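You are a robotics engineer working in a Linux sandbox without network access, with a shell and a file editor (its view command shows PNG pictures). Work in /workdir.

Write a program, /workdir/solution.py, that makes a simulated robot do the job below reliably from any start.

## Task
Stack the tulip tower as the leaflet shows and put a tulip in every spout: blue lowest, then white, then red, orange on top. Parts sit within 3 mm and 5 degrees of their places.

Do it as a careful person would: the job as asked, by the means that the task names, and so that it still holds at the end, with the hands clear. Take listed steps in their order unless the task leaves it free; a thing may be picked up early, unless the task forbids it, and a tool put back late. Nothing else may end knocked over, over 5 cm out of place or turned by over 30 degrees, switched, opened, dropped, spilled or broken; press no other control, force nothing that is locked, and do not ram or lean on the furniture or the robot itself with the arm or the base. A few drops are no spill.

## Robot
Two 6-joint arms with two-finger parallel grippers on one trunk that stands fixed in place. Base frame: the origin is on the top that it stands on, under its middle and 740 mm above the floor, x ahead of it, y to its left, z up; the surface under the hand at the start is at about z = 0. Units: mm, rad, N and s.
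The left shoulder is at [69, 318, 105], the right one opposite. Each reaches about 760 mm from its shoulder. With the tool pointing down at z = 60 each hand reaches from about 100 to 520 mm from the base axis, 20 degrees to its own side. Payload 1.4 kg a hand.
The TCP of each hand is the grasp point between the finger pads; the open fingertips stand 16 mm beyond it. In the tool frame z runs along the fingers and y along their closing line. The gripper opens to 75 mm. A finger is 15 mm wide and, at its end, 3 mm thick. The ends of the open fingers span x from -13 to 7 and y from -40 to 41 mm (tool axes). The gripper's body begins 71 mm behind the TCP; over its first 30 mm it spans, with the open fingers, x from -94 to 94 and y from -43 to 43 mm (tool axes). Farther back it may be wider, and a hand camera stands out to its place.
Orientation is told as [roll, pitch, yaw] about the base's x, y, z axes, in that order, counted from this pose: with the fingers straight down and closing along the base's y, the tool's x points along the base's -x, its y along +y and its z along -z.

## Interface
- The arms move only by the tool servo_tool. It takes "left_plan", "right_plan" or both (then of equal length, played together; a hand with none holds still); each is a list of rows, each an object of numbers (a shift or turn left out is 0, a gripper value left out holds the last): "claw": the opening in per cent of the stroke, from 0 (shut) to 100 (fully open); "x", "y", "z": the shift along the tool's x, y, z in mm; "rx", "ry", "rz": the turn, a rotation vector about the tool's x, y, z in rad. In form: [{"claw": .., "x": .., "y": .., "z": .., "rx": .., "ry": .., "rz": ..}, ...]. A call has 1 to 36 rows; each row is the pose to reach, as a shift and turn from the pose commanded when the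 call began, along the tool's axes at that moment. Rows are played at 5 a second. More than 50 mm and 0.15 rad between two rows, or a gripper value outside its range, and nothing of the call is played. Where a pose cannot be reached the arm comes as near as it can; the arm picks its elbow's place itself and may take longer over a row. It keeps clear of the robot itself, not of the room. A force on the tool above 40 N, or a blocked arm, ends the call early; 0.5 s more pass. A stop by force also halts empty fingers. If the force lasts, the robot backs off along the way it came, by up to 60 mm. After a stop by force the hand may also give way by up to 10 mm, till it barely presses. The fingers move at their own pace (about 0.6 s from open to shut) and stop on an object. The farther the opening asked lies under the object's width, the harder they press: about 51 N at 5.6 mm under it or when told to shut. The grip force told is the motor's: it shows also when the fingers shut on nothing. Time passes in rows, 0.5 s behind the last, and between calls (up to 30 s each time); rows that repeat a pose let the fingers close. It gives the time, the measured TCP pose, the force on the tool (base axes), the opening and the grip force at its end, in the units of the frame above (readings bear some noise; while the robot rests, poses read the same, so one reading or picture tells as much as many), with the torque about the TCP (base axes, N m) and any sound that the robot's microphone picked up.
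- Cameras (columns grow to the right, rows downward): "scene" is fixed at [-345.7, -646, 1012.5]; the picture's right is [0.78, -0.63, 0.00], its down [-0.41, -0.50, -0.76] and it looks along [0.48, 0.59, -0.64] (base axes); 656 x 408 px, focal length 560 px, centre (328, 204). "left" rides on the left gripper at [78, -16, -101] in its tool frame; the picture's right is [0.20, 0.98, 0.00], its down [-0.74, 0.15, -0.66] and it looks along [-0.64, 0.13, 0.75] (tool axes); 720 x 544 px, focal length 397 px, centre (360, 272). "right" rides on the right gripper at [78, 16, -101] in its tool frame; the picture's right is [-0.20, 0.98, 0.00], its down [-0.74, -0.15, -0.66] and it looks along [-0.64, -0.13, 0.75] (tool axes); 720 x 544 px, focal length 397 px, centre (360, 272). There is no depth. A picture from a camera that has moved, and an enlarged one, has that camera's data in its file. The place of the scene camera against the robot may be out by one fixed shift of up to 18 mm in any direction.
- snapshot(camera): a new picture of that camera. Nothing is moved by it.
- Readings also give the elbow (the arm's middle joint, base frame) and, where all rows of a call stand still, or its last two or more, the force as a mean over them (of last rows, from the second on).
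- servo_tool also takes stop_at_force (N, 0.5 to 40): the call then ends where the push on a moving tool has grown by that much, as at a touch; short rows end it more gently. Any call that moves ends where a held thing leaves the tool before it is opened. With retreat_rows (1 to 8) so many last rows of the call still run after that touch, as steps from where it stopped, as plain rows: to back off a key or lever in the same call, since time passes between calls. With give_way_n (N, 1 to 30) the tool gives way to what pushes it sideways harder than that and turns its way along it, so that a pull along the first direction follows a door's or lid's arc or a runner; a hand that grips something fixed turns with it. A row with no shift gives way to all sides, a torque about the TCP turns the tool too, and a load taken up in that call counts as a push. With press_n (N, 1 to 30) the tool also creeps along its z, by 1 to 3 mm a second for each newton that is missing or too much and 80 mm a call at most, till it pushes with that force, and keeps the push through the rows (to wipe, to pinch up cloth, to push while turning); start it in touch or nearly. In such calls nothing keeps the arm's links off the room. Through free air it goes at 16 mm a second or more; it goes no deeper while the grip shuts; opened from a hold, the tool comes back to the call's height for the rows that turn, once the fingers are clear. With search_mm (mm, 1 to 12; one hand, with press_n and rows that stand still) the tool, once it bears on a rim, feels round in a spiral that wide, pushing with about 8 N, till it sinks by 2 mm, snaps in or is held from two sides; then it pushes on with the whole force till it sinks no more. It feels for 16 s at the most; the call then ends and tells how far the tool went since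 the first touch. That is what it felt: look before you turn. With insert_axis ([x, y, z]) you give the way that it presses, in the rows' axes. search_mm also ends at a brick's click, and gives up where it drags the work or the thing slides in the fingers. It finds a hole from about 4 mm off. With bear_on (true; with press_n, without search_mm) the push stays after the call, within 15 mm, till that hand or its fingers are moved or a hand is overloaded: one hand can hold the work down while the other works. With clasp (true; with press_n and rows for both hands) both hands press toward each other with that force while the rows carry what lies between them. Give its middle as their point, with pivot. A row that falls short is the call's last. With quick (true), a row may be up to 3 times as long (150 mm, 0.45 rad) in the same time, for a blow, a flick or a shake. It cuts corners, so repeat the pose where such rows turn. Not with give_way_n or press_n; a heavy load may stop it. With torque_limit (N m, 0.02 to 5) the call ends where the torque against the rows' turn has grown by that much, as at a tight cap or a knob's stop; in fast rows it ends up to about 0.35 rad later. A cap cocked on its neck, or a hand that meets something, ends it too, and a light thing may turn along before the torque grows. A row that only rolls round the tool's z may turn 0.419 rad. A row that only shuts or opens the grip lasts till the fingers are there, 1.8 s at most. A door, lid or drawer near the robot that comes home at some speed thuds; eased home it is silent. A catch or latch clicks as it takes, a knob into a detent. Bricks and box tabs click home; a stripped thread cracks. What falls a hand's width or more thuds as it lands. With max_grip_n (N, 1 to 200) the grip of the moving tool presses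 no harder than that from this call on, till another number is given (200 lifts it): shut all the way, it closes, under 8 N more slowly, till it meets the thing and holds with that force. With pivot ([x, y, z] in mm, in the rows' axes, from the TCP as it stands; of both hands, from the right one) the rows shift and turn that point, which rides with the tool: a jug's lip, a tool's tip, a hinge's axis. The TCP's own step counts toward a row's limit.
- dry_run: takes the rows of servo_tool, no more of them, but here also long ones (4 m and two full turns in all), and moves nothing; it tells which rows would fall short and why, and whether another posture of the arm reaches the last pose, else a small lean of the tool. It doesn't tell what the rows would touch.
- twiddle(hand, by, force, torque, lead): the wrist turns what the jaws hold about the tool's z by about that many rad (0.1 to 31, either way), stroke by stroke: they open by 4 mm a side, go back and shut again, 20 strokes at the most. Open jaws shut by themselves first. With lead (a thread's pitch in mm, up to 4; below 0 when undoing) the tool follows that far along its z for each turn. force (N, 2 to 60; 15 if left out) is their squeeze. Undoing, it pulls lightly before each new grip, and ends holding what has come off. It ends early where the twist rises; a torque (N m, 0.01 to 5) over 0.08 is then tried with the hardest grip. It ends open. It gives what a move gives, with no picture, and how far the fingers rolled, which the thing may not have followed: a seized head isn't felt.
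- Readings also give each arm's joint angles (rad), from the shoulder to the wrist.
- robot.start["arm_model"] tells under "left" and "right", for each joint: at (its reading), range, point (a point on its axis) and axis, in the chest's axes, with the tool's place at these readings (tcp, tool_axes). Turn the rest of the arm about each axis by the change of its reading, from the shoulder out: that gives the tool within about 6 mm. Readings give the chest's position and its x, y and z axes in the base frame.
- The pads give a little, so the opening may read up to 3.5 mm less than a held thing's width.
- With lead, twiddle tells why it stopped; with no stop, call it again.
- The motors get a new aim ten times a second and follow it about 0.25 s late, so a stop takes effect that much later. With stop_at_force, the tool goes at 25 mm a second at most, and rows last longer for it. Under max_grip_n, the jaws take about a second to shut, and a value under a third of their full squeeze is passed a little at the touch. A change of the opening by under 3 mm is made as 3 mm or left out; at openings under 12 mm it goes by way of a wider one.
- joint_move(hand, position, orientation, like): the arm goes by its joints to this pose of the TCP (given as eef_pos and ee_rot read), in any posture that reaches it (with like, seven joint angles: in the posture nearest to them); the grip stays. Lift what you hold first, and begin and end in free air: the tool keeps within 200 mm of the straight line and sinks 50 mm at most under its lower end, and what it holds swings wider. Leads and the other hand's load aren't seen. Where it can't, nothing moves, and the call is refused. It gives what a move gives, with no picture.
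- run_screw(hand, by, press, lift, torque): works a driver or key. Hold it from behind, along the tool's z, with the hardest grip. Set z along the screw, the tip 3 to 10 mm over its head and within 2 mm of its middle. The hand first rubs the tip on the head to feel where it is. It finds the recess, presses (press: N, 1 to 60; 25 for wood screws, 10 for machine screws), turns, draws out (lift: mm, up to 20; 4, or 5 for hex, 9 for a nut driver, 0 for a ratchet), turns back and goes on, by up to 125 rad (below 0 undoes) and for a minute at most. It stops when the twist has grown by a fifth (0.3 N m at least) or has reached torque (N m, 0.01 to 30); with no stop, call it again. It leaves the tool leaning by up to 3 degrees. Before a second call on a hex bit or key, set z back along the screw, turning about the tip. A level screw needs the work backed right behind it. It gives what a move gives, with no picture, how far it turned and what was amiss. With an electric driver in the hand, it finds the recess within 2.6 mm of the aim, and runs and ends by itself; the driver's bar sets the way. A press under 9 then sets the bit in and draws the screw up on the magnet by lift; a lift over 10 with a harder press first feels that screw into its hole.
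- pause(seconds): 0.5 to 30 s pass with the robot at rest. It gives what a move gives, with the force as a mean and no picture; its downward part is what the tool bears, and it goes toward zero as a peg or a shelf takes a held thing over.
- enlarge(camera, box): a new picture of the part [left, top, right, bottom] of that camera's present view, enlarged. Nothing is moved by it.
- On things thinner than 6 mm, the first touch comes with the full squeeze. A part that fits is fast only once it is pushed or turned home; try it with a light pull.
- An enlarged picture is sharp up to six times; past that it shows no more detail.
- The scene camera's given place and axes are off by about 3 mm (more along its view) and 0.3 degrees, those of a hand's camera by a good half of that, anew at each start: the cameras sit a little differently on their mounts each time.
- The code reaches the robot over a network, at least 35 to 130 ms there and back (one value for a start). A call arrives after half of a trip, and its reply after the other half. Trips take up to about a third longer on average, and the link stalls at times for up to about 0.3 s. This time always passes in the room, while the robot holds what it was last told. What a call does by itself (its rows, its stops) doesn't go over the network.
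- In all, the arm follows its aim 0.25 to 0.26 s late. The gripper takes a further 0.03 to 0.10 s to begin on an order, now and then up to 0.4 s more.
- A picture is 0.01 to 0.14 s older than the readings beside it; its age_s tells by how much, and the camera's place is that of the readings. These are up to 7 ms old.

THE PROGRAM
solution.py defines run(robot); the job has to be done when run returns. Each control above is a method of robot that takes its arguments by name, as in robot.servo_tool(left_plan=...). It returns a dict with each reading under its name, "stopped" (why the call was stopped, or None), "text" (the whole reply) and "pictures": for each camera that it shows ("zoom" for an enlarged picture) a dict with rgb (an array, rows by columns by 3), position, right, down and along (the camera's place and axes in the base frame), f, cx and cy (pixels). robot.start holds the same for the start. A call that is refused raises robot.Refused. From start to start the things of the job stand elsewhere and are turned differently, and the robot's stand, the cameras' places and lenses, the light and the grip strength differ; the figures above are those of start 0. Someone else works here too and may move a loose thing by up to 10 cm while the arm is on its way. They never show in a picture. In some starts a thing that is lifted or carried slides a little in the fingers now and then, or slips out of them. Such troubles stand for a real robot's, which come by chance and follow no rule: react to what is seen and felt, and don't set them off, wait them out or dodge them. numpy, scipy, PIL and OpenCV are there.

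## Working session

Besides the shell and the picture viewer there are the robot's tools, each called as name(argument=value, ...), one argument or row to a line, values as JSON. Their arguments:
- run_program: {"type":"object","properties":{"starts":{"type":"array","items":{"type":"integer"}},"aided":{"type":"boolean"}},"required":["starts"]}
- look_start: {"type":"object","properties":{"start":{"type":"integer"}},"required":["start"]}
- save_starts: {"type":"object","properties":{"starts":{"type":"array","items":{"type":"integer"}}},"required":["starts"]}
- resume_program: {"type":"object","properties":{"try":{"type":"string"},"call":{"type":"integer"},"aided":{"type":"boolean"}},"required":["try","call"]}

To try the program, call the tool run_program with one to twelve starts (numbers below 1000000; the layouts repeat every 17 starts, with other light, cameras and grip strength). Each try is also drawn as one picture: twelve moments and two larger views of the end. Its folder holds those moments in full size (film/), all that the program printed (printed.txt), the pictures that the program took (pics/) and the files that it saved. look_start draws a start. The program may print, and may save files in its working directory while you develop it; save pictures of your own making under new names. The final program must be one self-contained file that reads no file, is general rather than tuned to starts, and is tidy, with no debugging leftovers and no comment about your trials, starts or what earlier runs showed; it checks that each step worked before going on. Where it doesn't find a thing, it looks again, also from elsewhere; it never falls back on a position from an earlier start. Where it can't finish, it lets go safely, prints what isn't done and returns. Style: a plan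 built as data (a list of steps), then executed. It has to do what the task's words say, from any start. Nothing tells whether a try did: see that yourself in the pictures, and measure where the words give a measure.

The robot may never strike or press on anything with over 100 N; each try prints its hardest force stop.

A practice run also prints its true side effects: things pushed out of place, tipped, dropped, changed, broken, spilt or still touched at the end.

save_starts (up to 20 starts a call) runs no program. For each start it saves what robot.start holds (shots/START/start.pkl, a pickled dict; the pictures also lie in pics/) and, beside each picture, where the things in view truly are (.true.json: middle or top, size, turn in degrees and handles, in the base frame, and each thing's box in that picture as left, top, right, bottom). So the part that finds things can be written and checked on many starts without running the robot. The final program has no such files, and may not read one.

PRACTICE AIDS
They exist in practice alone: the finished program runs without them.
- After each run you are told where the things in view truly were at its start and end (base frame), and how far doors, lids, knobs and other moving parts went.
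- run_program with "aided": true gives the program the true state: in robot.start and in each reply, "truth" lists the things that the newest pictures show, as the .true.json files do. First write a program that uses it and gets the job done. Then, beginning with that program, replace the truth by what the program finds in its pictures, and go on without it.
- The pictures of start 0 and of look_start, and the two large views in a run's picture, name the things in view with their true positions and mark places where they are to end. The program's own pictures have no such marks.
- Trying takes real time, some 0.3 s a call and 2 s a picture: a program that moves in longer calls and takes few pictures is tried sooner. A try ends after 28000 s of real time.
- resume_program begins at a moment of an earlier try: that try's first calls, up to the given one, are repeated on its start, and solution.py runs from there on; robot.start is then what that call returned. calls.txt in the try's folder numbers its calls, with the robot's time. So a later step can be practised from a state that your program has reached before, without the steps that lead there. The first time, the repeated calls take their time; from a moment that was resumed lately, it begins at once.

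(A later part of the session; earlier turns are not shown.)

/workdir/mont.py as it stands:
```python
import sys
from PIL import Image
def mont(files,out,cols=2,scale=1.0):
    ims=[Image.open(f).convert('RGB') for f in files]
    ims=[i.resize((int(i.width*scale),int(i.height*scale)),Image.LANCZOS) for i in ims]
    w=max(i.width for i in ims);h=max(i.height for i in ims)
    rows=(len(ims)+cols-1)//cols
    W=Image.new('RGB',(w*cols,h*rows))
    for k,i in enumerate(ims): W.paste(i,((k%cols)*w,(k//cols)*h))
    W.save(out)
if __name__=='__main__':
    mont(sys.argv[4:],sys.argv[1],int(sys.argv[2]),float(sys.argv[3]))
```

run_program(
  starts=[14,15,102,103,104,105],
)

```text
start 14: the program ran to its end; ended at 812 s after 395 calls; force stops 0; side effects: none; picture: runs/025_start14/film.png
truly, at the start (base frame, mm): large tower tier middle [167.0, -151.0, 29.0], turned 108.0 degrees; medium tower tier middle [445.0, -324.0, 29.0], turned 20.0 degrees; small tower tier middle [213.0, 192.0, 29.0], turned -63.0 degrees; tower spire middle [434.0, 17.0, 35.0], turned -91.0 degrees; blue wooden tulip middle [326.0, 163.0, 66.0], turned -79.0 degrees; blue wooden tulip middle [397.0, -446.0, 66.0], turned -103.0 degrees; blue wooden tulip middle [425.0, 136.0, 66.0], turned -79.0 degrees; blue wooden tulip middle [342.0, -480.0, 66.0], turned -103.0 degrees; white wooden tulip middle [380.0, 127.0, 66.0], turned -79.0 degrees; white wooden tulip middle [307.0, -425.0, 66.0], turned -103.0 degrees; white wooden tulip middle [461.0, 190.0, 66.0], turned -79.0 degrees; white wooden tulip middle [431.0, -501.0, 66.0], turned -103.0 degrees; red wooden tulip middle [416.0, 181.0, 66.0], turned -79.0 degrees; red wooden tulip middle [292.0, -469.0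, 66.0], turned -103.0 degrees; red wooden tulip middle [470.0, 145.0, 66.0], turned -79.0 degrees; red wooden tulip middle [352.0, -436.0, 66.0], turned -103.0 degrees
truly, at the end (base frame, mm): large tower tier middle [339.0, -150.0, 80.0], turned 90.0 degrees; medium tower tier middle [339.0, -151.0, 130.0], turned 0.0 degrees; small tower tier middle [338.0, -150.0, 180.0], turned 180.0 degrees; tower spire middle [189.0, 158.0, 35.0], turned -13.0 degrees; blue wooden tulip middle [326.0, 163.0, 66.0], turned -79.0 degrees; blue wooden tulip middle [425.0, 136.0, 66.0], turned -79.0 degrees; white wooden tulip middle [380.0, 127.0, 66.0], turned -79.0 degrees; white wooden tulip middle [461.0, 190.0, 66.0], turned -79.0 degrees; red wooden tulip middle [416.0, 181.0, 66.0], turned -79.0 degrees; red wooden tulip middle [470.0, 145.0, 66.0], turned -79.0 degrees; yellow wooden tulip middle [371.0, 172.0, 66.0], turned -79.0 degrees; beech tulip holder middle [396.0, 153.0, 16.0], turned -79.0 degrees
Trying again, as the spire doesn't show in the hand.
Trying again, as the spire doesn't show in the hand.
Trying again, as the spire doesn't show in the hand.
Trying again, as the small tier is not where it was.
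Trying again, as the spire doesn't show in the hand.
Trying again, as the spire doesn't show in the hand.
Trying again, as the spire doesn't show in the hand.
Trying again, as the spire doesn't show in the hand.
Trying again, as the spire doesn't show in the hand.
Trying again, as the spire doesn't show in the hand.
Not done: spire in every top of the small tier.
Not done: blue tulip in every spout of the large tier.
Not done: white tulip in every spout of the medium tier.
Not done: red tulip in every spout of the small tier.
Not done: orange tulip in every spout of the spire.

start 15: the program ran to its end; ended at 1189 s after 678 calls; force stops 0; side effects: none; picture: runs/025_start15/film.png
truly, at the start (base frame, mm): large tower tier middle [224.0, -104.0, 29.0], turned -26.0 degrees; medium tower tier middle [441.0, 396.0, 29.0], turned -141.0 degrees; small tower tier middle [203.0, 270.0, 29.0], turned 44.0 degrees; tower spire middle [219.0, 70.0, 35.0], turned 165.0 degrees; blue wooden tulip middle [171.0, 538.0, 66.0], turned -127.0 degrees; blue wooden tulip middle [423.0, 78.0, 66.0], turned -58.0 degrees; blue wooden tulip middle [217.0, 446.0, 66.0], turned -127.0 degrees; blue wooden tulip middle [409.0, 15.0, 66.0], turned -58.0 degrees; white wooden tulip middle [180.0, 474.0, 66.0], turned -127.0 degrees; white wooden tulip middle [345.0, 29.0, 66.0], turned -58.0 degrees; white wooden tulip middle [281.0, 455.0, 66.0], turned -127.0 degrees; white wooden tulip middle [486.0, 64.0, 66.0], turned -58.0 degrees; red wooden tulip middle [245.0, 483.0, 66.0], turned -127.0 degrees; red wooden tulip middle [366.0, -13.0, 66.0], turned -58.0 degrees; red wooden tulip middle [254.0, 418.0, 66.0], turned -127.0 degrees; red wooden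 tulip middle [384.0, 53.0, 66.0], turned -58.0 degrees
truly, at the end (base frame, mm): large tower tier middle [340.0, 251.0, 80.0], turned 0.0 degrees; medium tower tier middle [339.0, 250.0, 130.0], turned -89.0 degrees; small tower tier middle [339.0, 250.0, 180.0], turned 2.0 degrees; tower spire middle [339.0, 249.0, 236.0], turned -178.0 degrees; blue wooden tulip middle [283.0, 308.0, 117.0], turned 174.0 degrees; blue wooden tulip middle [283.0, 193.0, 117.0], turned -2.0 degrees; blue wooden tulip middle [396.0, 308.0, 117.0], turned -178.0 degrees; blue wooden tulip middle [397.0, 194.0, 117.0], turned -91.0 degrees; white wooden tulip middle [286.0, 303.0, 167.0], turned -152.0 degrees; white wooden tulip middle [392.0, 197.0, 167.0], turned -12.0 degrees; white wooden tulip middle [391.0, 304.0, 167.0], turned -173.0 degrees; white wooden tulip middle [287.0, 197.0, 167.0], turned -43.0 degrees; red wooden tulip middle [289.0, 297.0, 217.0], turned -151.0 degrees; red wooden tulip middle [390.0, 202.0, 217.0], turned -49.0 degrees; red wooden tulip middle [387.0, 301.0, 217.0], turned -172.0 degrees; red wooden tulip middle [292.0, 199.0, 217.0], turned -32.0 degrees
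The tower is stacked, with a tulip in every spout.

start 102: the program ran to its end; ended at 1197 s after 652 calls; force stops 0; side effects: none; picture: runs/025_start102/film.png
truly, at the start (base frame, mm): large tower tier middle [140.0, 34.0, 29.0], turned -172.0 degrees; medium tower tier middle [432.0, 218.0, 29.0], turned -9.0 degrees; small tower tier middle [513.0, 347.0, 29.0], turned -11.0 degrees; tower spire middle [331.0, 260.0, 35.0], turned 34.0 degrees; blue wooden tulip middle [198.0, 406.0, 66.0], turned -60.0 degrees; blue wooden tulip middle [273.0, -85.0, 66.0], turned -77.0 degrees; blue wooden tulip middle [301.0, 412.0, 66.0], turned -60.0 degrees; blue wooden tulip middle [238.0, -140.0, 66.0], turned -77.0 degrees; white wooden tulip middle [261.0, 389.0, 66.0], turned -60.0 degrees; white wooden tulip middle [183.0, -105.0, 66.0], turned -77.0 degrees; white wooden tulip middle [318.0, 475.0, 66.0], turned -60.0 degrees; white wooden tulip middle [328.0, -119.0, 66.0], turned -77.0 degrees; red wooden tulip middle [278.0, 452.0, 66.0], turned -60.0 degrees; red wooden tulip middle [189.0, -151.0, 66.0], turned -77.0 degrees; red wooden tulip middle [341.0, 435.0, 66.0], turned -60.0 degrees; red wooden tulip middle [228.0, -95.0, 66.0], turned -77.0 degrees
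truly, at the end (base frame, mm): large tower tier middle [290.0, 150.0, 80.0], turned -90.0 degrees; medium tower tier middle [289.0, 151.0, 130.0], turned 1.0 degrees; small tower tier middle [289.0, 151.0, 180.0], turned 0.0 degrees; tower spire middle [288.0, 152.0, 236.0], turned 0.0 degrees; blue wooden tulip middle [346.0, 208.0, 117.0], turned -130.0 degrees; blue wooden tulip middle [232.0, 94.0, 118.0], turned -17.0 degrees; blue wooden tulip middle [233.0, 208.0, 117.0], turned -93.0 degrees; blue wooden tulip middle [347.0, 93.0, 117.0], turned -84.0 degrees; white wooden tulip middle [235.0, 203.0, 167.0], turned -83.0 degrees; white wooden tulip middle [236.0, 97.0, 167.0], turned -96.0 degrees; white wooden tulip middle [342.0, 204.0, 167.0], turned -72.0 degrees; white wooden tulip middle [343.0, 98.0, 167.0], turned -28.0 degrees; red wooden tulip middle [240.0, 201.0, 217.0], turned -123.0 degrees; red wooden tulip middle [240.0, 102.0, 217.0], turned -51.0 degrees; red wooden tulip middle [338.0, 200.0, 217.0], turned -65.0 degrees; red wooden tulip middle [338.0, 103.0, 217.0], turned -81.0 degrees
The tower is stacked, with a tulip in every spout.

start 103: the program ran to its end; ended at 1278 s after 732 calls; force stops 0; side effects: none; picture: runs/025_start103/film.png
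truly, at the start (base frame, mm): large tower tier middle [121.0, -124.0, 29.0], turned -125.0 degrees; medium tower tier middle [445.0, 128.0, 29.0], turned -6.0 degrees; small tower tier middle [199.0, 64.0, 29.0], turned -160.0 degrees; tower spire middle [474.0, -99.0, 35.0], turned 150.0 degrees; blue wooden tulip middle [325.0, 295.0, 66.0], turned -61.0 degrees; blue wooden tulip middle [264.0, -393.0, 66.0], turned -118.0 degrees; blue wooden tulip middle [428.0, 300.0, 66.0], turned -61.0 degrees; blue wooden tulip middle [202.0, -413.0, 66.0], turned -118.0 degrees; white wooden tulip middle [387.0, 278.0, 66.0], turned -61.0 degrees; white wooden tulip middle [182.0, -351.0, 66.0], turned -118.0 degrees; white wooden tulip middle [445.0, 363.0, 66.0], turned -61.0 degrees; white wooden tulip middle [283.0, -455.0, 66.0], turned -118.0 degrees; red wooden tulip middle [405.0, 340.0, 66.0], turned -61.0 degrees; red wooden tulip middle [157.0, -389.0, 66.0], turned -118.0 degrees; red wooden tulip middle [468.0, 323.0, 66.0], turned -61.0 degrees; red wooden tulip middle [223.0, -372.0, 66.0], turned -118.0 degrees
truly, at the end (base frame, mm): large tower tier middle [341.0, -50.0, 80.0], turned -90.0 degrees; medium tower tier middle [342.0, -50.0, 130.0], turned -90.0 degrees; small tower tier middle [342.0, -50.0, 180.0], turned 178.0 degrees; tower spire middle [342.0, -51.0, 236.0], turned 88.0 degrees; blue wooden tulip middle [398.0, 6.0, 117.0], turned -63.0 degrees; blue wooden tulip middle [398.0, -108.0, 117.0], turned -93.0 degrees; blue wooden tulip middle [283.0, 6.0, 117.0], turned -145.0 degrees; blue wooden tulip middle [284.0, -108.0, 117.0], turned -55.0 degrees; white wooden tulip middle [288.0, 2.0, 167.0], turned -88.0 degrees; white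 wooden tulip middle [395.0, -103.0, 167.0], turned -45.0 degrees; white wooden tulip middle [395.0, 2.0, 167.0], turned -140.0 degrees; white wooden tulip middle [289.0, -104.0, 167.0], turned -17.0 degrees; red wooden tulip middle [294.0, 0.0, 217.0], turned -124.0 degrees; red wooden tulip middle [292.0, -98.0, 217.0], turned -29.0 degrees; red wooden tulip middle [393.0, -3.0, 217.0], turned -98.0 degrees; red wooden tulip middle [389.0, -101.0, 217.0], turned -14.0 degrees
Trying again, as the spire can't be set down as it is held.
The tower is stacked, with a tulip in every spout.

start 104: the program ran to its end; ended at 1291 s after 752 calls; force stops 0; side effects: none; picture: runs/025_start104/film.png
truly, at the start (base frame, mm): large tower tier middle [151.0, 444.0, 29.0], turned -150.0 degrees; medium tower tier middle [435.0, 570.0, 29.0], turned 47.0 degrees; small tower tier middle [438.0, 201.0, 29.0], turned -93.0 degrees; blue wooden tulip middle [183.0, 621.0, 66.0], turned -93.0 degrees; blue wooden tulip middle [263.0, 13.0, 66.0], turned -84.0 degrees; blue wooden tulip middle [273.0, 571.0, 66.0], turned -93.0 degrees; blue wooden tulip middle [222.0, -37.0, 66.0], turned -84.0 degrees; white wooden tulip middle [227.0, 573.0, 66.0], turned -93.0 degrees; white wooden tulip middle [171.0, 3.0, 66.0], turned -84.0 degrees; white wooden tulip middle [321.0, 615.0, 66.0], turned -93.0 degrees; red wooden tulip middle [275.0, 617.0, 66.0], turned -93.0 degrees; red wooden tulip middle [171.0, -43.0, 66.0], turned -84.0 degrees; red wooden tulip middle [319.0, 569.0, 66.0], turned -93.0 degrees; red wooden tulip middle [217.0, 8.0, 66.0], turned -84.0 degrees; tulip tower plinth middle [290.0, 300.0, 30.0], turned -90.0 degrees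; tulip tower leaflet middle [639.0, 319.0, 133.0], turned -91.0 degrees
truly, at the end (base frame, mm): large tower tier middle [290.0, 300.0, 80.0], turned 90.0 degrees; medium tower tier middle [290.0, 300.0, 130.0], turned 1.0 degrees; small tower tier middle [290.0, 300.0, 180.0], turned -87.0 degrees; tower spire middle [289.0, 301.0, 236.0], turned 3.0 degrees; blue wooden tulip middle [233.0, 357.0, 117.0], turned -45.0 degrees; blue wooden tulip middle [232.0, 243.0, 117.0], turned -3.0 degrees; blue wooden tulip middle [346.0, 357.0, 117.0], turned -174.0 degrees; blue wooden tulip middle [346.0, 242.0, 118.0], turned -133.0 degrees; white wooden tulip middle [342.0, 354.0, 167.0], turned -134.0 degrees; white wooden tulip middle [344.0, 248.0, 167.0], turned -116.0 degrees; white wooden tulip middle [235.0, 351.0, 167.0], turned 4.0 degrees; white wooden tulip middle [238.0, 245.0, 167.0], turned -26.0 degrees; red wooden tulip middle [239.0, 347.0, 217.0], turned -48.0 degrees; red wooden tulip middle [342.0, 254.0, 217.0], turned -81.0 degrees; red wooden tulip middle [337.0, 351.0, 217.0], turned -94.0 degrees; red wooden tulip middle [243.0, 249.0, 217.0], turned -60.0 degrees
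The tower is stacked, with a tulip in every spout.

start 105: the program ran to its end; ended at 1161 s after 671 calls; force stops 0; side effects: none; picture: runs/025_start105/film.png
truly, at the start (base frame, mm): large tower tier middle [140.0, -95.0, 29.0], turned -122.0 degrees; medium tower tier middle [328.0, 232.0, 29.0], turned 179.0 degrees; small tower tier middle [136.0, 143.0, 29.0], turned 65.0 degrees; tower spire middle [502.0, 113.0, 35.0], turned -123.0 degrees; blue wooden tulip middle [280.0, 400.0, 66.0], turned -78.0 degrees; blue wooden tulip middle [368.0, -307.0, 66.0], turned -119.0 degrees; blue wooden tulip middle [379.0, 374.0, 66.0], turned -78.0 degrees; blue wooden tulip middle [305.0, -325.0, 66.0], turned -119.0 degrees; white wooden tulip middle [334.0, 365.0, 66.0], turned -78.0 degrees; white wooden tulip middle [287.0, -263.0, 66.0], turned -119.0 degrees; white wooden tulip middle [415.0, 429.0, 66.0], turned -78.0 degrees; white wooden tulip middle [386.0, -370.0, 66.0], turned -119.0 degrees; red wooden tulip middle [370.0, 420.0, 66.0], turned -78.0 degrees; red wooden tulip middle [261.0, -300.0, 66.0], turned -119.0 degrees; red wooden tulip middle [424.0, 384.0, 66.0], turned -78.0 degrees; red wooden tulip middle [328.0, -285.0, 66.0], turned -119.0 degrees
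truly, at the end (base frame, mm): large tower tier middle [341.0, 49.0, 80.0], turned -90.0 degrees; medium tower tier middle [341.0, 50.0, 130.0], turned -180.0 degrees; small tower tier middle [342.0, 49.0, 180.0], turned 90.0 degrees; tower spire middle [341.0, 49.0, 236.0], turned -90.0 degrees; blue wooden tulip middle [283.0, 106.0, 117.0], turned -140.0 degrees; blue wooden tulip middle [284.0, -8.0, 117.0], turned -27.0 degrees; blue wooden tulip middle [397.0, 107.0, 117.0], turned -87.0 degrees; blue wooden tulip middle [397.0, -8.0, 117.0], turned -93.0 degrees; white wooden tulip middle [288.0, 102.0, 167.0], turned -71.0 degrees; white wooden tulip middle [395.0, -3.0, 167.0], turned -40.0 degrees; white wooden tulip middle [394.0, 103.0, 167.0], turned -73.0 degrees; white wooden tulip middle [288.0, -3.0, 167.0], turned -2.0 degrees; red wooden tulip middle [293.0, 98.0, 217.0], turned -135.0 degrees; red wooden tulip middle [293.0, 0.0, 217.0], turned -59.0 degrees; red wooden tulip middle [391.0, 98.0, 217.0], turned -157.0 degrees; red wooden tulip middle [391.0, 0.0, 217.0], turned -61.0 degrees
The tower is stacked, with a tulip in every spout.
```

```bash
cd /workdir/runs/025_start14; grep -n -E "ITEM|TROUBLE|READ" dev.log; awk '/ITEM spire/{c++} c==1' dev.log | head -60 | cut -c1-260
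```

```text
41:READ 13 calls ['blu', 'yel', 'red', 'whi', 'whi', 'blu', 'red']
60:READ 27 calls ['whi', 'red', 'blu', 'ora', 'red', 'blu', 'yel', 'whi']
61:ITEM large tier right 20 0+0 plinth call 84 cpu 100 real 312
73:ITEM medium tier right 20 0+0 large tier call 114 cpu 116 real 397
85:ITEM small tier right 30 1+0 medium tier call 142 cpu 126 real 465
97:ITEM spire right 40 1+5 small tier call 177 cpu 136 real 540
107:TROUBLE 203 Trying again, as the spire doesn't show in the hand.
108:ITEM spire right 42 0+10 small tier call 203 cpu 154 real 633
116:TROUBLE 216 Trying again, as the spire doesn't show in the hand.
117:ITEM spire right 43 0+62 small tier call 216 cpu 174 real 697
124:TROUBLE 229 Trying again, as the spire doesn't show in the hand.
125:ITEM spire right 50 0+110 small tier call 229 cpu 195 real 771
130:TROUBLE 237 Trying again, as the small tier is not where it was.
136:ITEM spire right 50 0+0 None call 243 cpu 216 real 837
145:ITEM spire right 40 0+5 small tier call 263 cpu 234 real 924
157:TROUBLE 285 Trying again, as the spire doesn't show in the hand.
158:ITEM spire right 42 0+11 small tier call 285 cpu 259 real 1031
167:TROUBLE 298 Trying again, as the spire doesn't show in the hand.
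168:ITEM spire right 42 0+62 small tier call 298 cpu 289 real 1124
178:TROUBLE 311 Trying again, as the spire doesn't show in the hand.
179:ITEM spire right 44 0+170 small tier call 311 cpu 317 real 1206
190:TROUBLE 324 Trying again, as the spire doesn't show in the hand.
191:ITEM spire right 44 0+0 None call 324 cpu 343 real 1291
198:ITEM spire right 40 0+5 small tier call 339 cpu 353 real 1347
210:TROUBLE 361 Trying again, as the spire doesn't show in the hand.
211:ITEM spire right 42 0+11 small tier call 361 cpu 378 real 1448
219:TROUBLE 374 Trying again, as the spire doesn't show in the hand.
220:ITEM spire right 42 0+0 None call 374 cpu 401 real 1521
228:TROUBLE 395 Not done: spire in every top of the small tier.
ITEM spire right 40 1+5 small tier call 177 cpu 136 real 540
  fit 49 call 183 r:0.71/388 | spire:0.57/124 0.3s 
  fit 50 call 185 r:0.69/353 | spire:0.55/138 0.2s 
  fit 51 call 187 r:0.54/221 | spire:0.49/192 0.2s 
  fit 52 call 195 r:0.59/507 l:0.59/368 s:0.66/647 | small:0.66/313 spire:0.51/692 | l [-0.3  0.7  2.6] [-0.3 -0.  -0.1] | spire [ 0.3  3.2 -0.4] [-0.2  0.9  0. ] 1.5s 
   misfit [ 2.7 27.6  1.4]
  fit 53 call 199 r:0.48/533 l:0.42/441 s:0.48/597 | small:0.59/350 spire:0.29/774 | spire [1.8 2.2 1.2] [-0.2 10.6 -1.9] | small [-0.5  1.3 -0.5] [-0.1 -0.  -0.2] 1.4s 
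  fit 53 REJECTED
  fit 54 call 202 r:0.48/533 l:0.42/452 s:0.49/599 | small:0.60/351 spire:0.29/784 | small [-0.5  1.3 -0.4] [-0.1  0.  -0.2] 1.4s 
  fit 55 call 202 r:0.61/484 | small:0.66/164 0.4s 
TROUBLE 203 Trying again, as the spire doesn't show in the hand.
```

View /workdir/runs/025_start14/film.png

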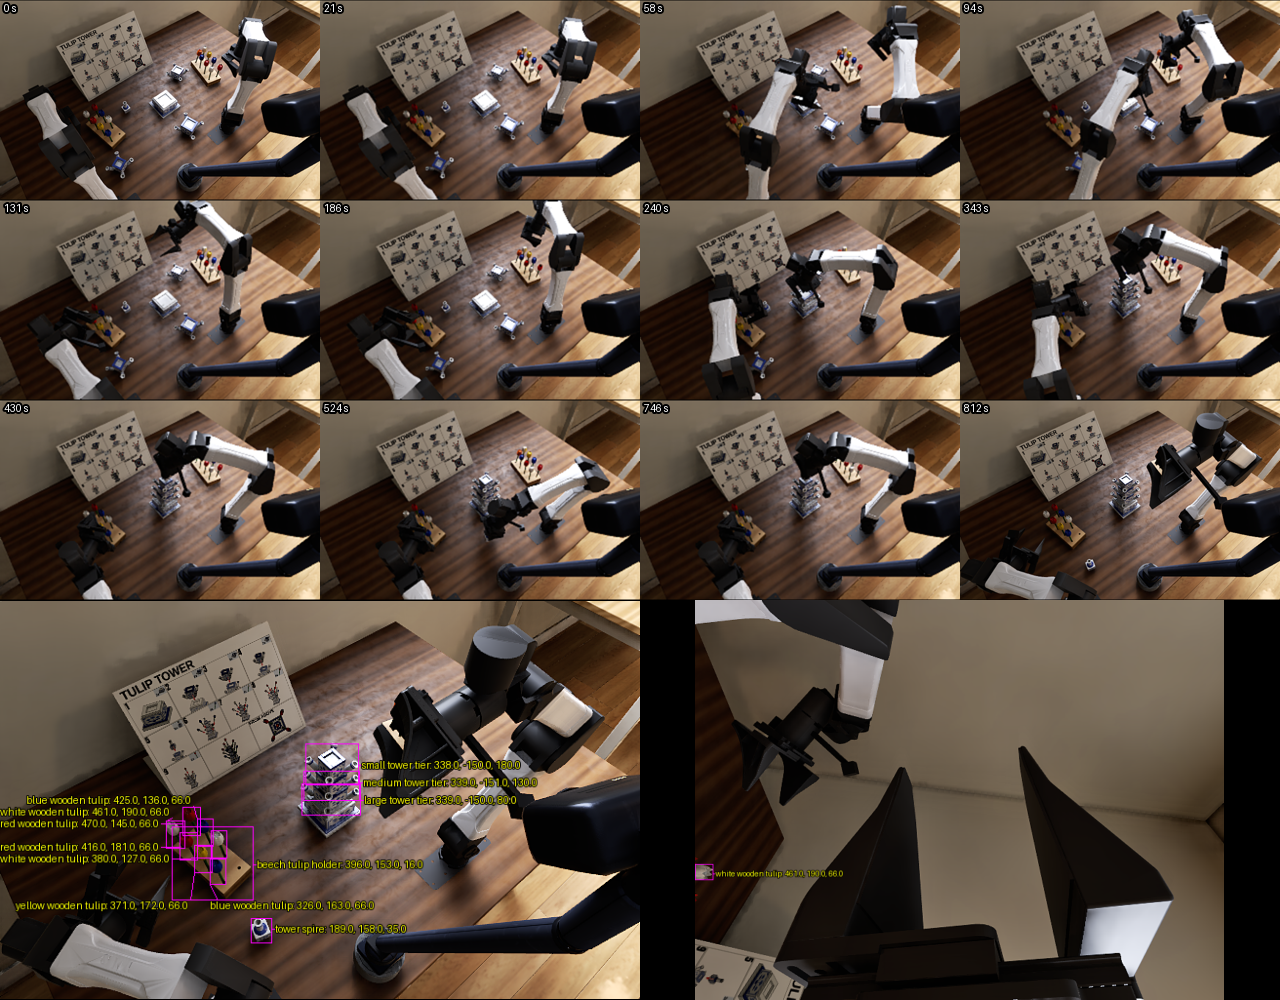

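```bash
cd /workdir/runs/025_start14; sed -n 107,128p dev.log | cut -c1-260; python /workdir/mont.py /tmp/m.png 3 0.8 fits/052_right.jpg fits/052_left.jpg fits/052_scene.jpg fits/053_right.jpg fits/053_left.jpg fits/053_scene.jpg
```

```text
TROUBLE 203 Trying again, as the spire doesn't show in the hand.
ITEM spire right 42 0+10 small tier call 203 cpu 154 real 633
  fit 56 call 208 r:0.49/479 l:0.57/411 s:0.42/564 | small:0.61/301 spire:0.33/688 | spire [ 0.3  2.6 -0.6] [-0.5 -0.4 -0.5] 1.3s 
  fit 57 call 208 l:0.59/389 | small:0.60/70 spire:0.54/186 | spire [ 0.1 -0.  -0.6] [-0.3 -1.8  0. ] 0.5s 
   misfit [ 1.7 28.1  1.7]
  fit 58 call 212 r:0.45/474 l:0.44/437 s:0.50/584 | small:0.58/308 spire:0.28/738 | spire [1.9 3.1 1.7] [-2.1  9.6 -6.7] | small [-0.6  1.2 -0.4] [-0.1 -0.  -0.3] 1.4s 
  fit 58 REJECTED
  fit 59 call 215 r:0.47/482 l:0.42/456 s:0.49/566 | small:0.59/306 spire:0.28/757 | small [-0.5  1.2 -0.4] [-0.1  0.  -0.2] 1.4s 
  fit 60 call 215 r:0.61/489 | small:0.67/165 0.3s 
TROUBLE 216 Trying again, as the spire doesn't show in the hand.
ITEM spire right 43 0+62 small tier call 216 cpu 174 real 697
  fit 61 call 221 r:0.47/443 l:0.59/395 s:0.40/557 | small:0.60/267 spire:0.32/678 | spire [ 0.2  3.1 -0.5] [-0.8 -0.5 -0.4] 1.4s 
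  fit 62 call 221 l:0.61/385 | small:0.61/71 spire:0.55/185 | spire [ 0.1 -0.1 -0.5] [-0.3 -1.9  0. ] 0.5s 
   misfit [ 1.8 28.8  2.1]
  fit 63 call 225 r:0.50/495 l:0.43/415 s:0.52/616 | small:0.62/314 spire:0.31/756 | spire [ 2.5  2.4 -1.2] [-2.2  8.9 -4.6] | small [-0.5  0.7 -0.4] [-0.  -0.  -0.3] 1.4s 
  fit 63 REJECTED
  fit 64 call 228 r:0.49/492 l:0.44/417 s:0.53/625 | small:0.65/314 spire:0.30/760 1.4s 
TROUBLE 229 Trying again, as the spire doesn't show in the hand.
ITEM spire right 50 0+110 small tier call 229 cpu 195 real 771
  fit 65 call 234 r:0.43/451 l:0.39/417 s:0.28/454 | small:0.61/305 spire:0.20/715 | spire [ 2.3  2.  -1.6] [-0.3  6.5 -0.7] | small [-0.5  0.9 -0.4] [-0.1  0.  -0.2] 1.4s 
  fit 65 REJECTED
  fit 66 call 237 r:0.43/451 l:0.40/447 s:0.29/463 | small:0.61/305 spire:0.21/744 | small [-0.5  1.2 -0.4] [-0.1  0.1 -0.3] 1.3s 
```

View /tmp/m.png

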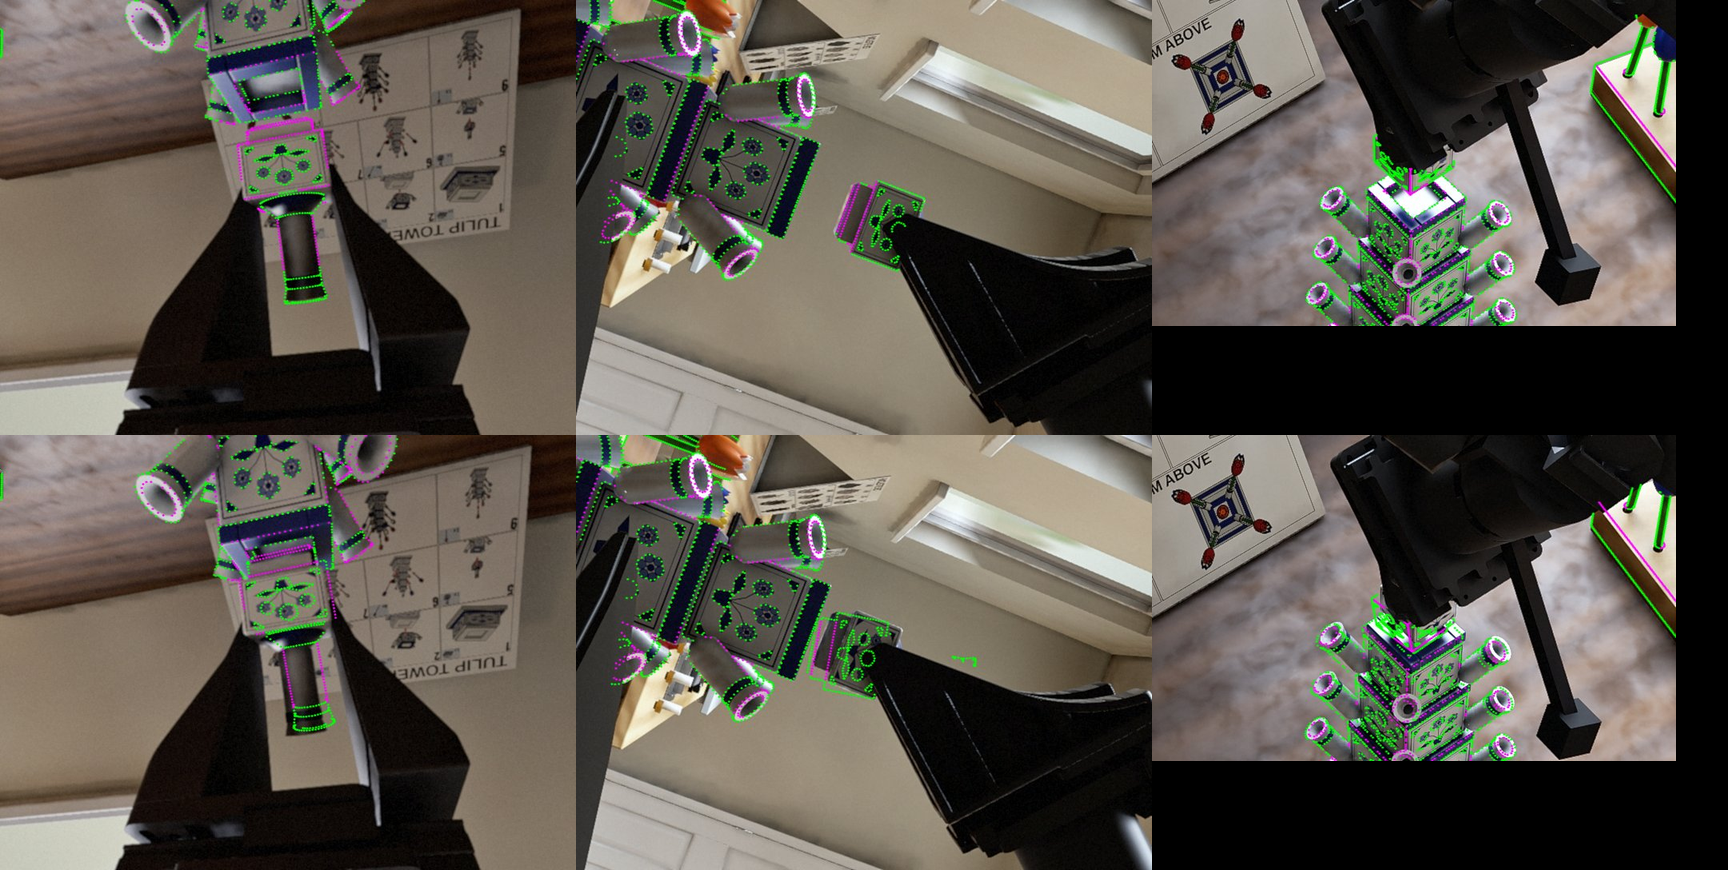

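```bash
cd /workdir/dev; cat p4_vision.py
```

```text
# ---------------------------------------------------------------- vision: fitting shapes to pictures

PLAIN = 0.42
SWELL = 1.5


def ramp(value, low, high):
    return np.clip((value - low) / (high - low), 0, 1)


def tones(rgb):
    """Brightness on a log scale, and the lead of blue over red and of green over both, as shares of it."""
    red, green, blue = np.moveaxis(rgb, -1, 0)
    light = (red + green + blue) / 3 + 12
    return np.array([np.log(light), (blue - red) / light, (green - (red + blue) / 2) / light])


def spread(shift, turn):
    """A covariance from standard deviations in mm and degrees."""
    return np.diag(np.r_[np.broadcast_to(shift, 3), np.broadcast_to(turn, 3) * DEG] ** 2)


@dataclass(eq=False)
class Body:
    """A pose on a parent. Its doubt is a covariance of steps about the pivot, in the parent's axes.

    Its play is the doubt about what may change unseen.
    """
    local: np.ndarray
    doubt: np.ndarray = None
    shape: Shape = None
    pivot: np.ndarray = None
    parent: object = None
    play: np.ndarray = 0

    @property
    def pose(self):
        return self.local if self.parent is None else self.parent.pose @ self.local

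    @property
    def anchor(self):
        return place(self.local, self.shape.middle if self.pivot is None else self.pivot)

    @property
    def centre(self):
        return place(self.pose, self.shape.middle)

    def chain(self):
        """Itself and its parents, as far as they are in doubt."""
        return ([] if self.doubt is None else [self]) + (self.parent.chain() if self.parent else [])

    def lever(self, points):
        """The shift of each point for a step of this body."""
        base = np.eye(4) if self.parent is None else self.parent.pose
        arms = place(inv(base), points) - self.anchor
        turns = np.cross(np.eye(3), arms[:, None]).transpose(0, 2, 1)
        return base[:3, :3] @ np.concatenate([np.broadcast_to(np.eye(3), turns.shape), turns], 2)


def camera_pose(picture):
    axes = np.array([picture[name] for name in ("right", "down", "along")], float).T
    return frame(picture["position"], rot(rotvec(axes)))


class Lens:
    """How a camera's picture maps the room."""

    def __init__(self, name, picture, camera):
        self.name, self.camera = name, camera
        self.f, self.centre = picture["f"], np.array([picture["cx"], picture["cy"]]) - 0.5
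        self.size = np.array(np.shape(picture["rgb"])[1::-1])

    @property
    def pose(self):
        return self.camera.pose

    @property
    def eye(self):
        return self.pose[:3, 3]

    def at(self, pose):
        moved = copy.copy(self)
        moved.camera = Body(pose)
        return moved

    def project(self, points):
        local = (points - self.eye) @ self.pose[:3, :3]
        return local[..., :2] / np.maximum(local[..., 2:], 1) * self.f + self.centre

    def rays(self, pixels):
        return unit(np.c_[(pixels - self.centre) / self.f, np.ones(len(pixels))] @ self.pose[:3, :3].T)

    def shows(self, pixels, margin=2):
        return np.all((pixels >= margin) & (pixels < self.size - margin), -1)

    def scale(self, points):
        """Pixels to a mm."""
        return self.f / norm(points - self.eye)

    def sees(self, points, solids, depth=0.0):
        """Which points lie in the picture with nothing before them, or nothing nearer than depth."""
        free = solids.cast(self.eye, unit(points - self.eye))[0] > norm(points - self.eye) - depth
        return free & self.shows(self.project(points))


class View(Lens):
    """A picture, and for each pixel how well it fits each paint."""

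    def __init__(self, name, picture, camera):
        super().__init__(name, picture, camera)
        self.rgb = np.asarray(picture["rgb"], np.float32)
        self.smooth = cv2.GaussianBlur(self.rgb, (0, 0), 0.8)
        (red, green, blue), (light, cool, leafy) = cv2.split(self.smooth), tones(self.smooth)
        light = np.exp(light)
        hue = (green - blue) / np.maximum(red - blue, 1)
        warm = ramp(-cool, 0.5, 0.9)
        paint = [np.ones_like(light)] * 11
        paint[WHITE] = ramp(-abs(cool), -0.5, -0.22) * ramp(light, 45, 85)
        paint[BLUE] = ramp(cool, 0.1, 0.4)
        paint[GREEN] = ramp(leafy, 0.1, 0.25) * ramp((green - red) / light, -0.18, -0.06)
        paint[RED] = warm * ramp(-hue, -0.2, -0.1)
        paint[ORANGE] = ramp(-cool, 0.8, 1.2) * ramp(hue, 0.1, 0.2) * ramp(-hue, -0.62, -0.5)
        paint[YELLOW] = ramp(-cool, 0.8, 1.1) * ramp(hue, 0.55, 0.68)
        paint[BEECH] = np.maximum(ramp(-cool, 0.15, 0.35) * ramp(hue, 0.35, 0.48), ramp(light, 240, 255))
        paint[BLACK] = ramp(-light, -110, -60) * ramp(-abs(cool), -0.45, -0.25)
        paint[PAINTED] = np.maximum(paint[WHITE], 0.7 * paint[BLUE])
        paint[BLOSSOM] = np.max([paint[k] for k in TULIPS], 0)
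        self.paint = np.array(paint)

    def paint_at(self, paints, pixels):
        x, y = np.moveaxis(np.clip(np.rint(pixels).astype(int), 0, self.size - 1), -1, 0)
        return self.paint[paints, y, x]

    def agreement(self, edges, pixels, gap):
        """How well the paints on the two sides of pixels (edges by any number) are those expected."""
        step = edges.normals[:, None] * gap
        first, second = edges.paints[:, :1], edges.paints[:, 1:]
        a, b = self.paint_at(first, pixels - step), self.paint_at(second, pixels + step)
        spill_a = self.paint_at(first, pixels + step) * (first != OTHER)
        spill_b = self.paint_at(second, pixels - step) * (second != OTHER)
        spill = np.where((first == OTHER) | (second == OTHER), spill_a + spill_b, spill_a * spill_b)
        return a * b * (1 - 0.75 * spill) * self.shows(pixels)


class Edges:
    """The edge points of a shape that a view can see, with the paints expected on their two sides."""

    def __init__(self, view, shape, pose, solids, most=500):
        rows = shape.edges(place(inv(pose), view.eye))
        points = place(pose, rows[:, :3])
        tangents, towards, facing = (rows[:, k:k + 3] @ pose[:3, :3].T for k in (3, 6, 9))
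        sight, pixels = unit(points - view.eye), view.project(points)
        painted = norm(facing) > 0
        keep = np.flatnonzero(view.shows(pixels, -0.15 * view.size[1]) & (norm(np.cross(sight, tangents)) > 0.25)
                              & (~painted | (np.sum(sight * facing, 1) < -0.25)))
        if len(keep) > 3 * most:
            keep = keep[np.sort(np.argsort(keep * 0.618034 % 1)[:3 * most])]
        points, pixels, painted = points[keep], pixels[keep], painted[keep]
        normals = unit(view.project(points + 0.1 * tangents[keep]) - pixels)[:, ::-1] * [-1, 1]
        normals[np.sum((view.project(points + 0.1 * towards[keep]) - pixels) * normals, 1) < 0] *= -1
        depth = norm(points - view.eye)
        gap = normals * np.maximum(1.1 * view.f / depth, 0.7)[:, None]
        hit, which = solids.cast(view.eye, view.rays(np.r_[pixels - gap, pixels + gap]))
        hit, which = hit.reshape(2, -1).T - depth[:, None], which.reshape(2, -1).T
        paints = np.where(which < 0, OTHER, solids.paints[which])
        paints[painted] = WHITE, BLUE
        paints[(paints == BEECH) & ~np.isin(paints[:, ::-1], (BEECH, OTHER))] = OTHER
        plain = np.where(paints == PAINTED, WHITE, paints)
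        alike = plain[:, 0] == plain[:, 1]
        clear = solids.cast(view.eye, unit(points - view.eye), 0.7)[0] > depth - 0.3
        seen = clear & (hit.max(1) > -4) & (hit.min(1) > -9) & (hit.min(1) < 6) & (plain != BLACK).all(1)
        seen = np.flatnonzero(seen)
        seen = seen[np.sort(np.argsort(seen * 0.618034 % 1)[:most])]
        self.rows, self.points, self.pixels, self.normals = keep[seen], points[seen], pixels[seen], normals[seen]
        self.paints, self.weights = paints[seen], np.where(alike, 0.3, 1.0)[seen]
        self.sided = norm(towards[self.rows]) > 0
        self.scale = view.f / np.median(depth) if len(depth) else 1.0

    def pull(self, view):
        """Pixels along each normal for a shift of its point."""
        local = (self.points - view.eye) @ view.pose[:3, :3]
        pull = np.c_[self.normals, -np.sum(self.normals * local[:, :2], 1) / local[:, 2]] * view.f / local[:, 2:]
        return pull @ view.pose[:3, :3].T

    def profile(self, view, reach, step):
        """Offsets along the normals, how sharply the picture changes there, and how well its paints agree."""
        offsets = np.arange(-reach - step, reach + 1.5 * step, step)
        pixels = (self.pixels[:, None] + self.normals[:, None] * offsets[:, None]).astype(np.float32)
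        aside = (self.normals[:, None, ::-1] * [1.2, -1.2]).astype(np.float32)
        rgb = sum(cv2.remap(view.smooth, pixels + k * aside, None, cv2.INTER_LINEAR, borderMode=cv2.BORDER_REPLICATE)
                  for k in (-1, 0, 1)) / 3
        tone = np.moveaxis(tones(rgb), 0, -1) * (1, 0.9, 1.2)
        change = norm(tone[:, 2:] - tone[:, :-2]) / min(step, 1.5)
        steep = change ** 0.35 * norm(rgb[:, 2:] - rgb[:, :-2]) ** 0.65
        peak = steep / (ndimage.maximum_filter1d(steep, 2 * round(1.5 / step) + 1) + 1e-6)
        strength = change ** 2 / (change ** 2 + 0.15 ** 2) * peak ** 6
        gap = max(1.8, step, min(0.7 * self.scale, 3))
        return offsets[1:-1], strength, view.agreement(self, pixels[:, 1:-1], gap)


def match(view, edges, blur):
    """For each edge: the offset to the picture's edge within about blur pixels, the trust in it, and its score.

    The score asks less of the paints than the trust does, as shadows and glare change them.
    """
    blur = max(blur, 0.7 * edges.scale)
    offsets, strength, agreement = edges.profile(view, 2.5 * blur + 1, max(0.5, blur / 5))
    strength = strength * np.exp(-0.5 * (offsets / blur) ** 2)
    trust = strength * (0.04 + 0.96 * agreement)
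    sharp = trust ** 2 + 1e-12
    return sharp @ offsets / sharp.sum(1), trust.max(1), np.max(strength * (0.65 + 0.35 * agreement), 1)


def best_shifts(view, groups, reach, warps=np.zeros((1, 1, 2))):
    """The shifts in the picture that lay groups of edges best on its paints, and how well they lie then.

    They share a shift of up to reach pixels, and differ by one of the warps (groups by any number).
    """
    step = max(reach / 14, 1.2)
    half = int(reach / step)
    cells = np.indices((2 * half + 1,) * 2).reshape(2, -1).T
    grid, score = (cells - half) * step, 0
    for edges, warp in zip(groups, warps):
        field = edges.weights @ view.agreement(edges, edges.pixels[:, None] + grid, 1.2 * step)
        score += ndimage.map_coordinates(field.reshape(2 * half + 1, -1), (cells[:, None] + warp / step).T, order=1,
                                         mode="nearest")
    warp, cell = np.unravel_index(np.argmax(score * (1 - 0.15 * (norm(grid) / reach) ** 2)), score.shape)
    return grid[cell] + warps[:, warp], score[warp, cell] / (sum(edges.weights.sum() for edges in groups) + 5)


def unswollen(values, weights):
    """Values without most of their weighted mean: blur and light make all outlines swell or shrink together."""
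    total = weights.sum() + 1e-9
    return values - (1 - (1 + SWELL ** 2 * total) ** -0.5) * np.multiply.outer(weights > 0, weights @ values / total)


def solids_of(bodies):
    return Solids((body.shape, body.pose) for body in bodies)


@dataclass
class Search:
    """Coarse steps that range over shares of the doubt, then fine ones within so many pixels.

    Slack is how many times its play is added to the doubt of a free-standing body.
    """
    scopes: tuple
    blurs: tuple
    slack: float = 0.0


class Fit:
    """Moves the doubtful bodies and cameras till the shapes lie on the pictures' edges.

    Sightings are pairs of a view and bodies that are sought in it together, as far off as the doubt allows.
    Others are bodies that may hide them.
    """

    def __init__(self, sightings, others, search):
        self.sightings, self.views = sightings, list(dict.fromkeys(view for view, _ in sightings))
        sought = [body for _, bodies in sightings for body in bodies]
        free = dict.fromkeys(link for body in sought + [view.camera for view in self.views] for link in body.chain())
        self.slots = {body: slice(6 * k, 6 * k + 6) for k, body in enumerate(free)}
        self.bodies, self.rng = dict.fromkeys(sought + list(others)), np.random.default_rng(0)
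        self.before, self.found = self.state(), {}
        self.run(search)

    def state(self):
        return {body: (body.local, body.doubt) for body in self.slots}

    def restore(self, state):
        for body, (local, doubt) in state.items():
            body.local, body.doubt = local, doubt

    def run(self, search):
        self.doubt = linalg.block_diag(*[doubt + search.slack * body.play * (body.parent is None)
                                         for body, (_, doubt) in self.before.items()])
        known, self.found = np.linalg.inv(self.doubt), {}
        for scope, blur in [(scope, 0) for scope in search.scopes] + [(0, blur) for blur in search.blurs]:
            normal, solids = known.copy(), solids_of(self.bodies)
            pull = known @ np.ravel([offset(body.local, self.before[body][0], body.anchor) for body in self.slots])
            for view, bodies in self.sightings:
                for rows, gaps, weights in self.measure(view, bodies, solids, scope, blur):
                    normal += rows.T @ (rows * weights[:, None])
                    pull += rows.T @ (weights * gaps)
            doubt = np.linalg.inv(normal)
            for body, slot in self.slots.items():
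                body.local, body.doubt = nudged(body.local, doubt[slot] @ pull, body.anchor), doubt[slot, slot]

    def improve(self, search):
        """Searches on from the present poses, and goes back to them unless that is clearly better."""
        state, found, score = self.state(), self.found, self.score()
        self.run(search)
        if self.score() < score + 0.015:
            self.restore(state)
            self.found = found

    def measure(self, view, bodies, solids, scope, blur):
        """Rows of the least squares problem; without blur, from a search for all the bodies at once."""
        near = [body for body in bodies
                if view.shows(view.project(body.centre), -body.shape.reach * view.scale(body.centre))]
        most = min(1200 // (len(near) + 2), 360) // (1 if blur else 2)
        groups = {body: Edges(view, body.shape, body.pose, solids, most) for body in near}
        groups = {body: edges for body, edges in groups.items() if len(edges.points)}
        self.found.update({(view, body): np.zeros(3) for body in bodies})
        shifts = self.seek(view, groups, scope) if groups and scope else {}
        for body, edges in groups.items():
            gaps, trust, score = match(view, edges, blur) if blur else (edges.normals @ shifts[body], 1.0, 1.0)
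            expected = edges.weights * view.shows(edges.pixels)
            self.found[view, body] = np.array([np.sum(expected * value) for value in (1, trust, score)])
            rows = (edges.pull(view)[:, None] @ self.relative(body, view.camera, edges.points))[:, 0]
            weights = expected * trust / (2 + (0.5 * edges.scale) ** 2 + ((blur or 8) - 1.5) ** 2)
            yield *(unswollen(values, weights * edges.sided) for values in (rows, gaps)), weights

    def seek(self, view, groups, scope):
        """The shift in the picture of each body's edges, from among those that the doubt allows."""
        steps = self.rng.multivariate_normal(0 * self.doubt[0], self.doubt, 120, check_valid="ignore")
        steps *= np.linspace(0, 1, len(steps))[:, None] ** 0.3 * scope * 1.3
        middles = {body: edges.points.mean(0)[None] for body, edges in groups.items()}
        moves = np.array([view.project(middle + steps @ self.relative(body, view.camera, middle)[0].T)
                          - view.project(middle) for body, middle in middles.items()])
        sizes = [edges.weights.sum() for edges in groups.values()]
        common, scale = np.average(moves, 0, sizes), np.average([edges.scale for edges in groups.values()], 0, sizes)
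        reach = min(4 * scope * scale + 3 * common.std(0).max(), 100 * scale)
        return dict(zip(groups, best_shifts(view, groups.values(), reach, moves - common)[0]))

    def relative(self, body, other, points):
        """The shift of points of one body against another, for steps of all that is fitted."""
        rows = np.zeros((len(points), 3, 6 * len(self.slots)))
        for owner, sign in ((body, 1), (other, -1)):
            for link in owner.chain():
                if link in self.slots:
                    rows[..., self.slots[link]] += sign * link.lever(points)
        return rows

    def tally(self, bodies=None, view=None):
        """How many edges should show, and the sums of their trust and score; of some bodies or one view if given."""
        return sum((row for (seer, body), row in self.found.items()
                    if view in (None, seer) and (bodies is None or body in bodies)), np.zeros(3))

    def score(self, bodies=None, view=None):
        count, _, score = self.tally(bodies, view)
        return score / (count + 8)

    def shows(self, bodies=None, view=None):
        """Whether bodies show plainly in a view, or in any."""
        return any(self.score(bodies, each) > PLAIN for each in ([view] if view else self.views))

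    def denies(self, bodies=None, view=None):
        """Whether bodies should show and don't."""
        return self.tally(bodies, view)[0] > 45 and not self.shows(bodies, view)

    def dissent(self, view):
        """The share of a view's edges that belong to bodies which it denies."""
        denied = [body for body in self.bodies if self.denies([body], view)]
        return self.tally(denied, view)[0] / (self.tally(view=view)[0] + 1)
```

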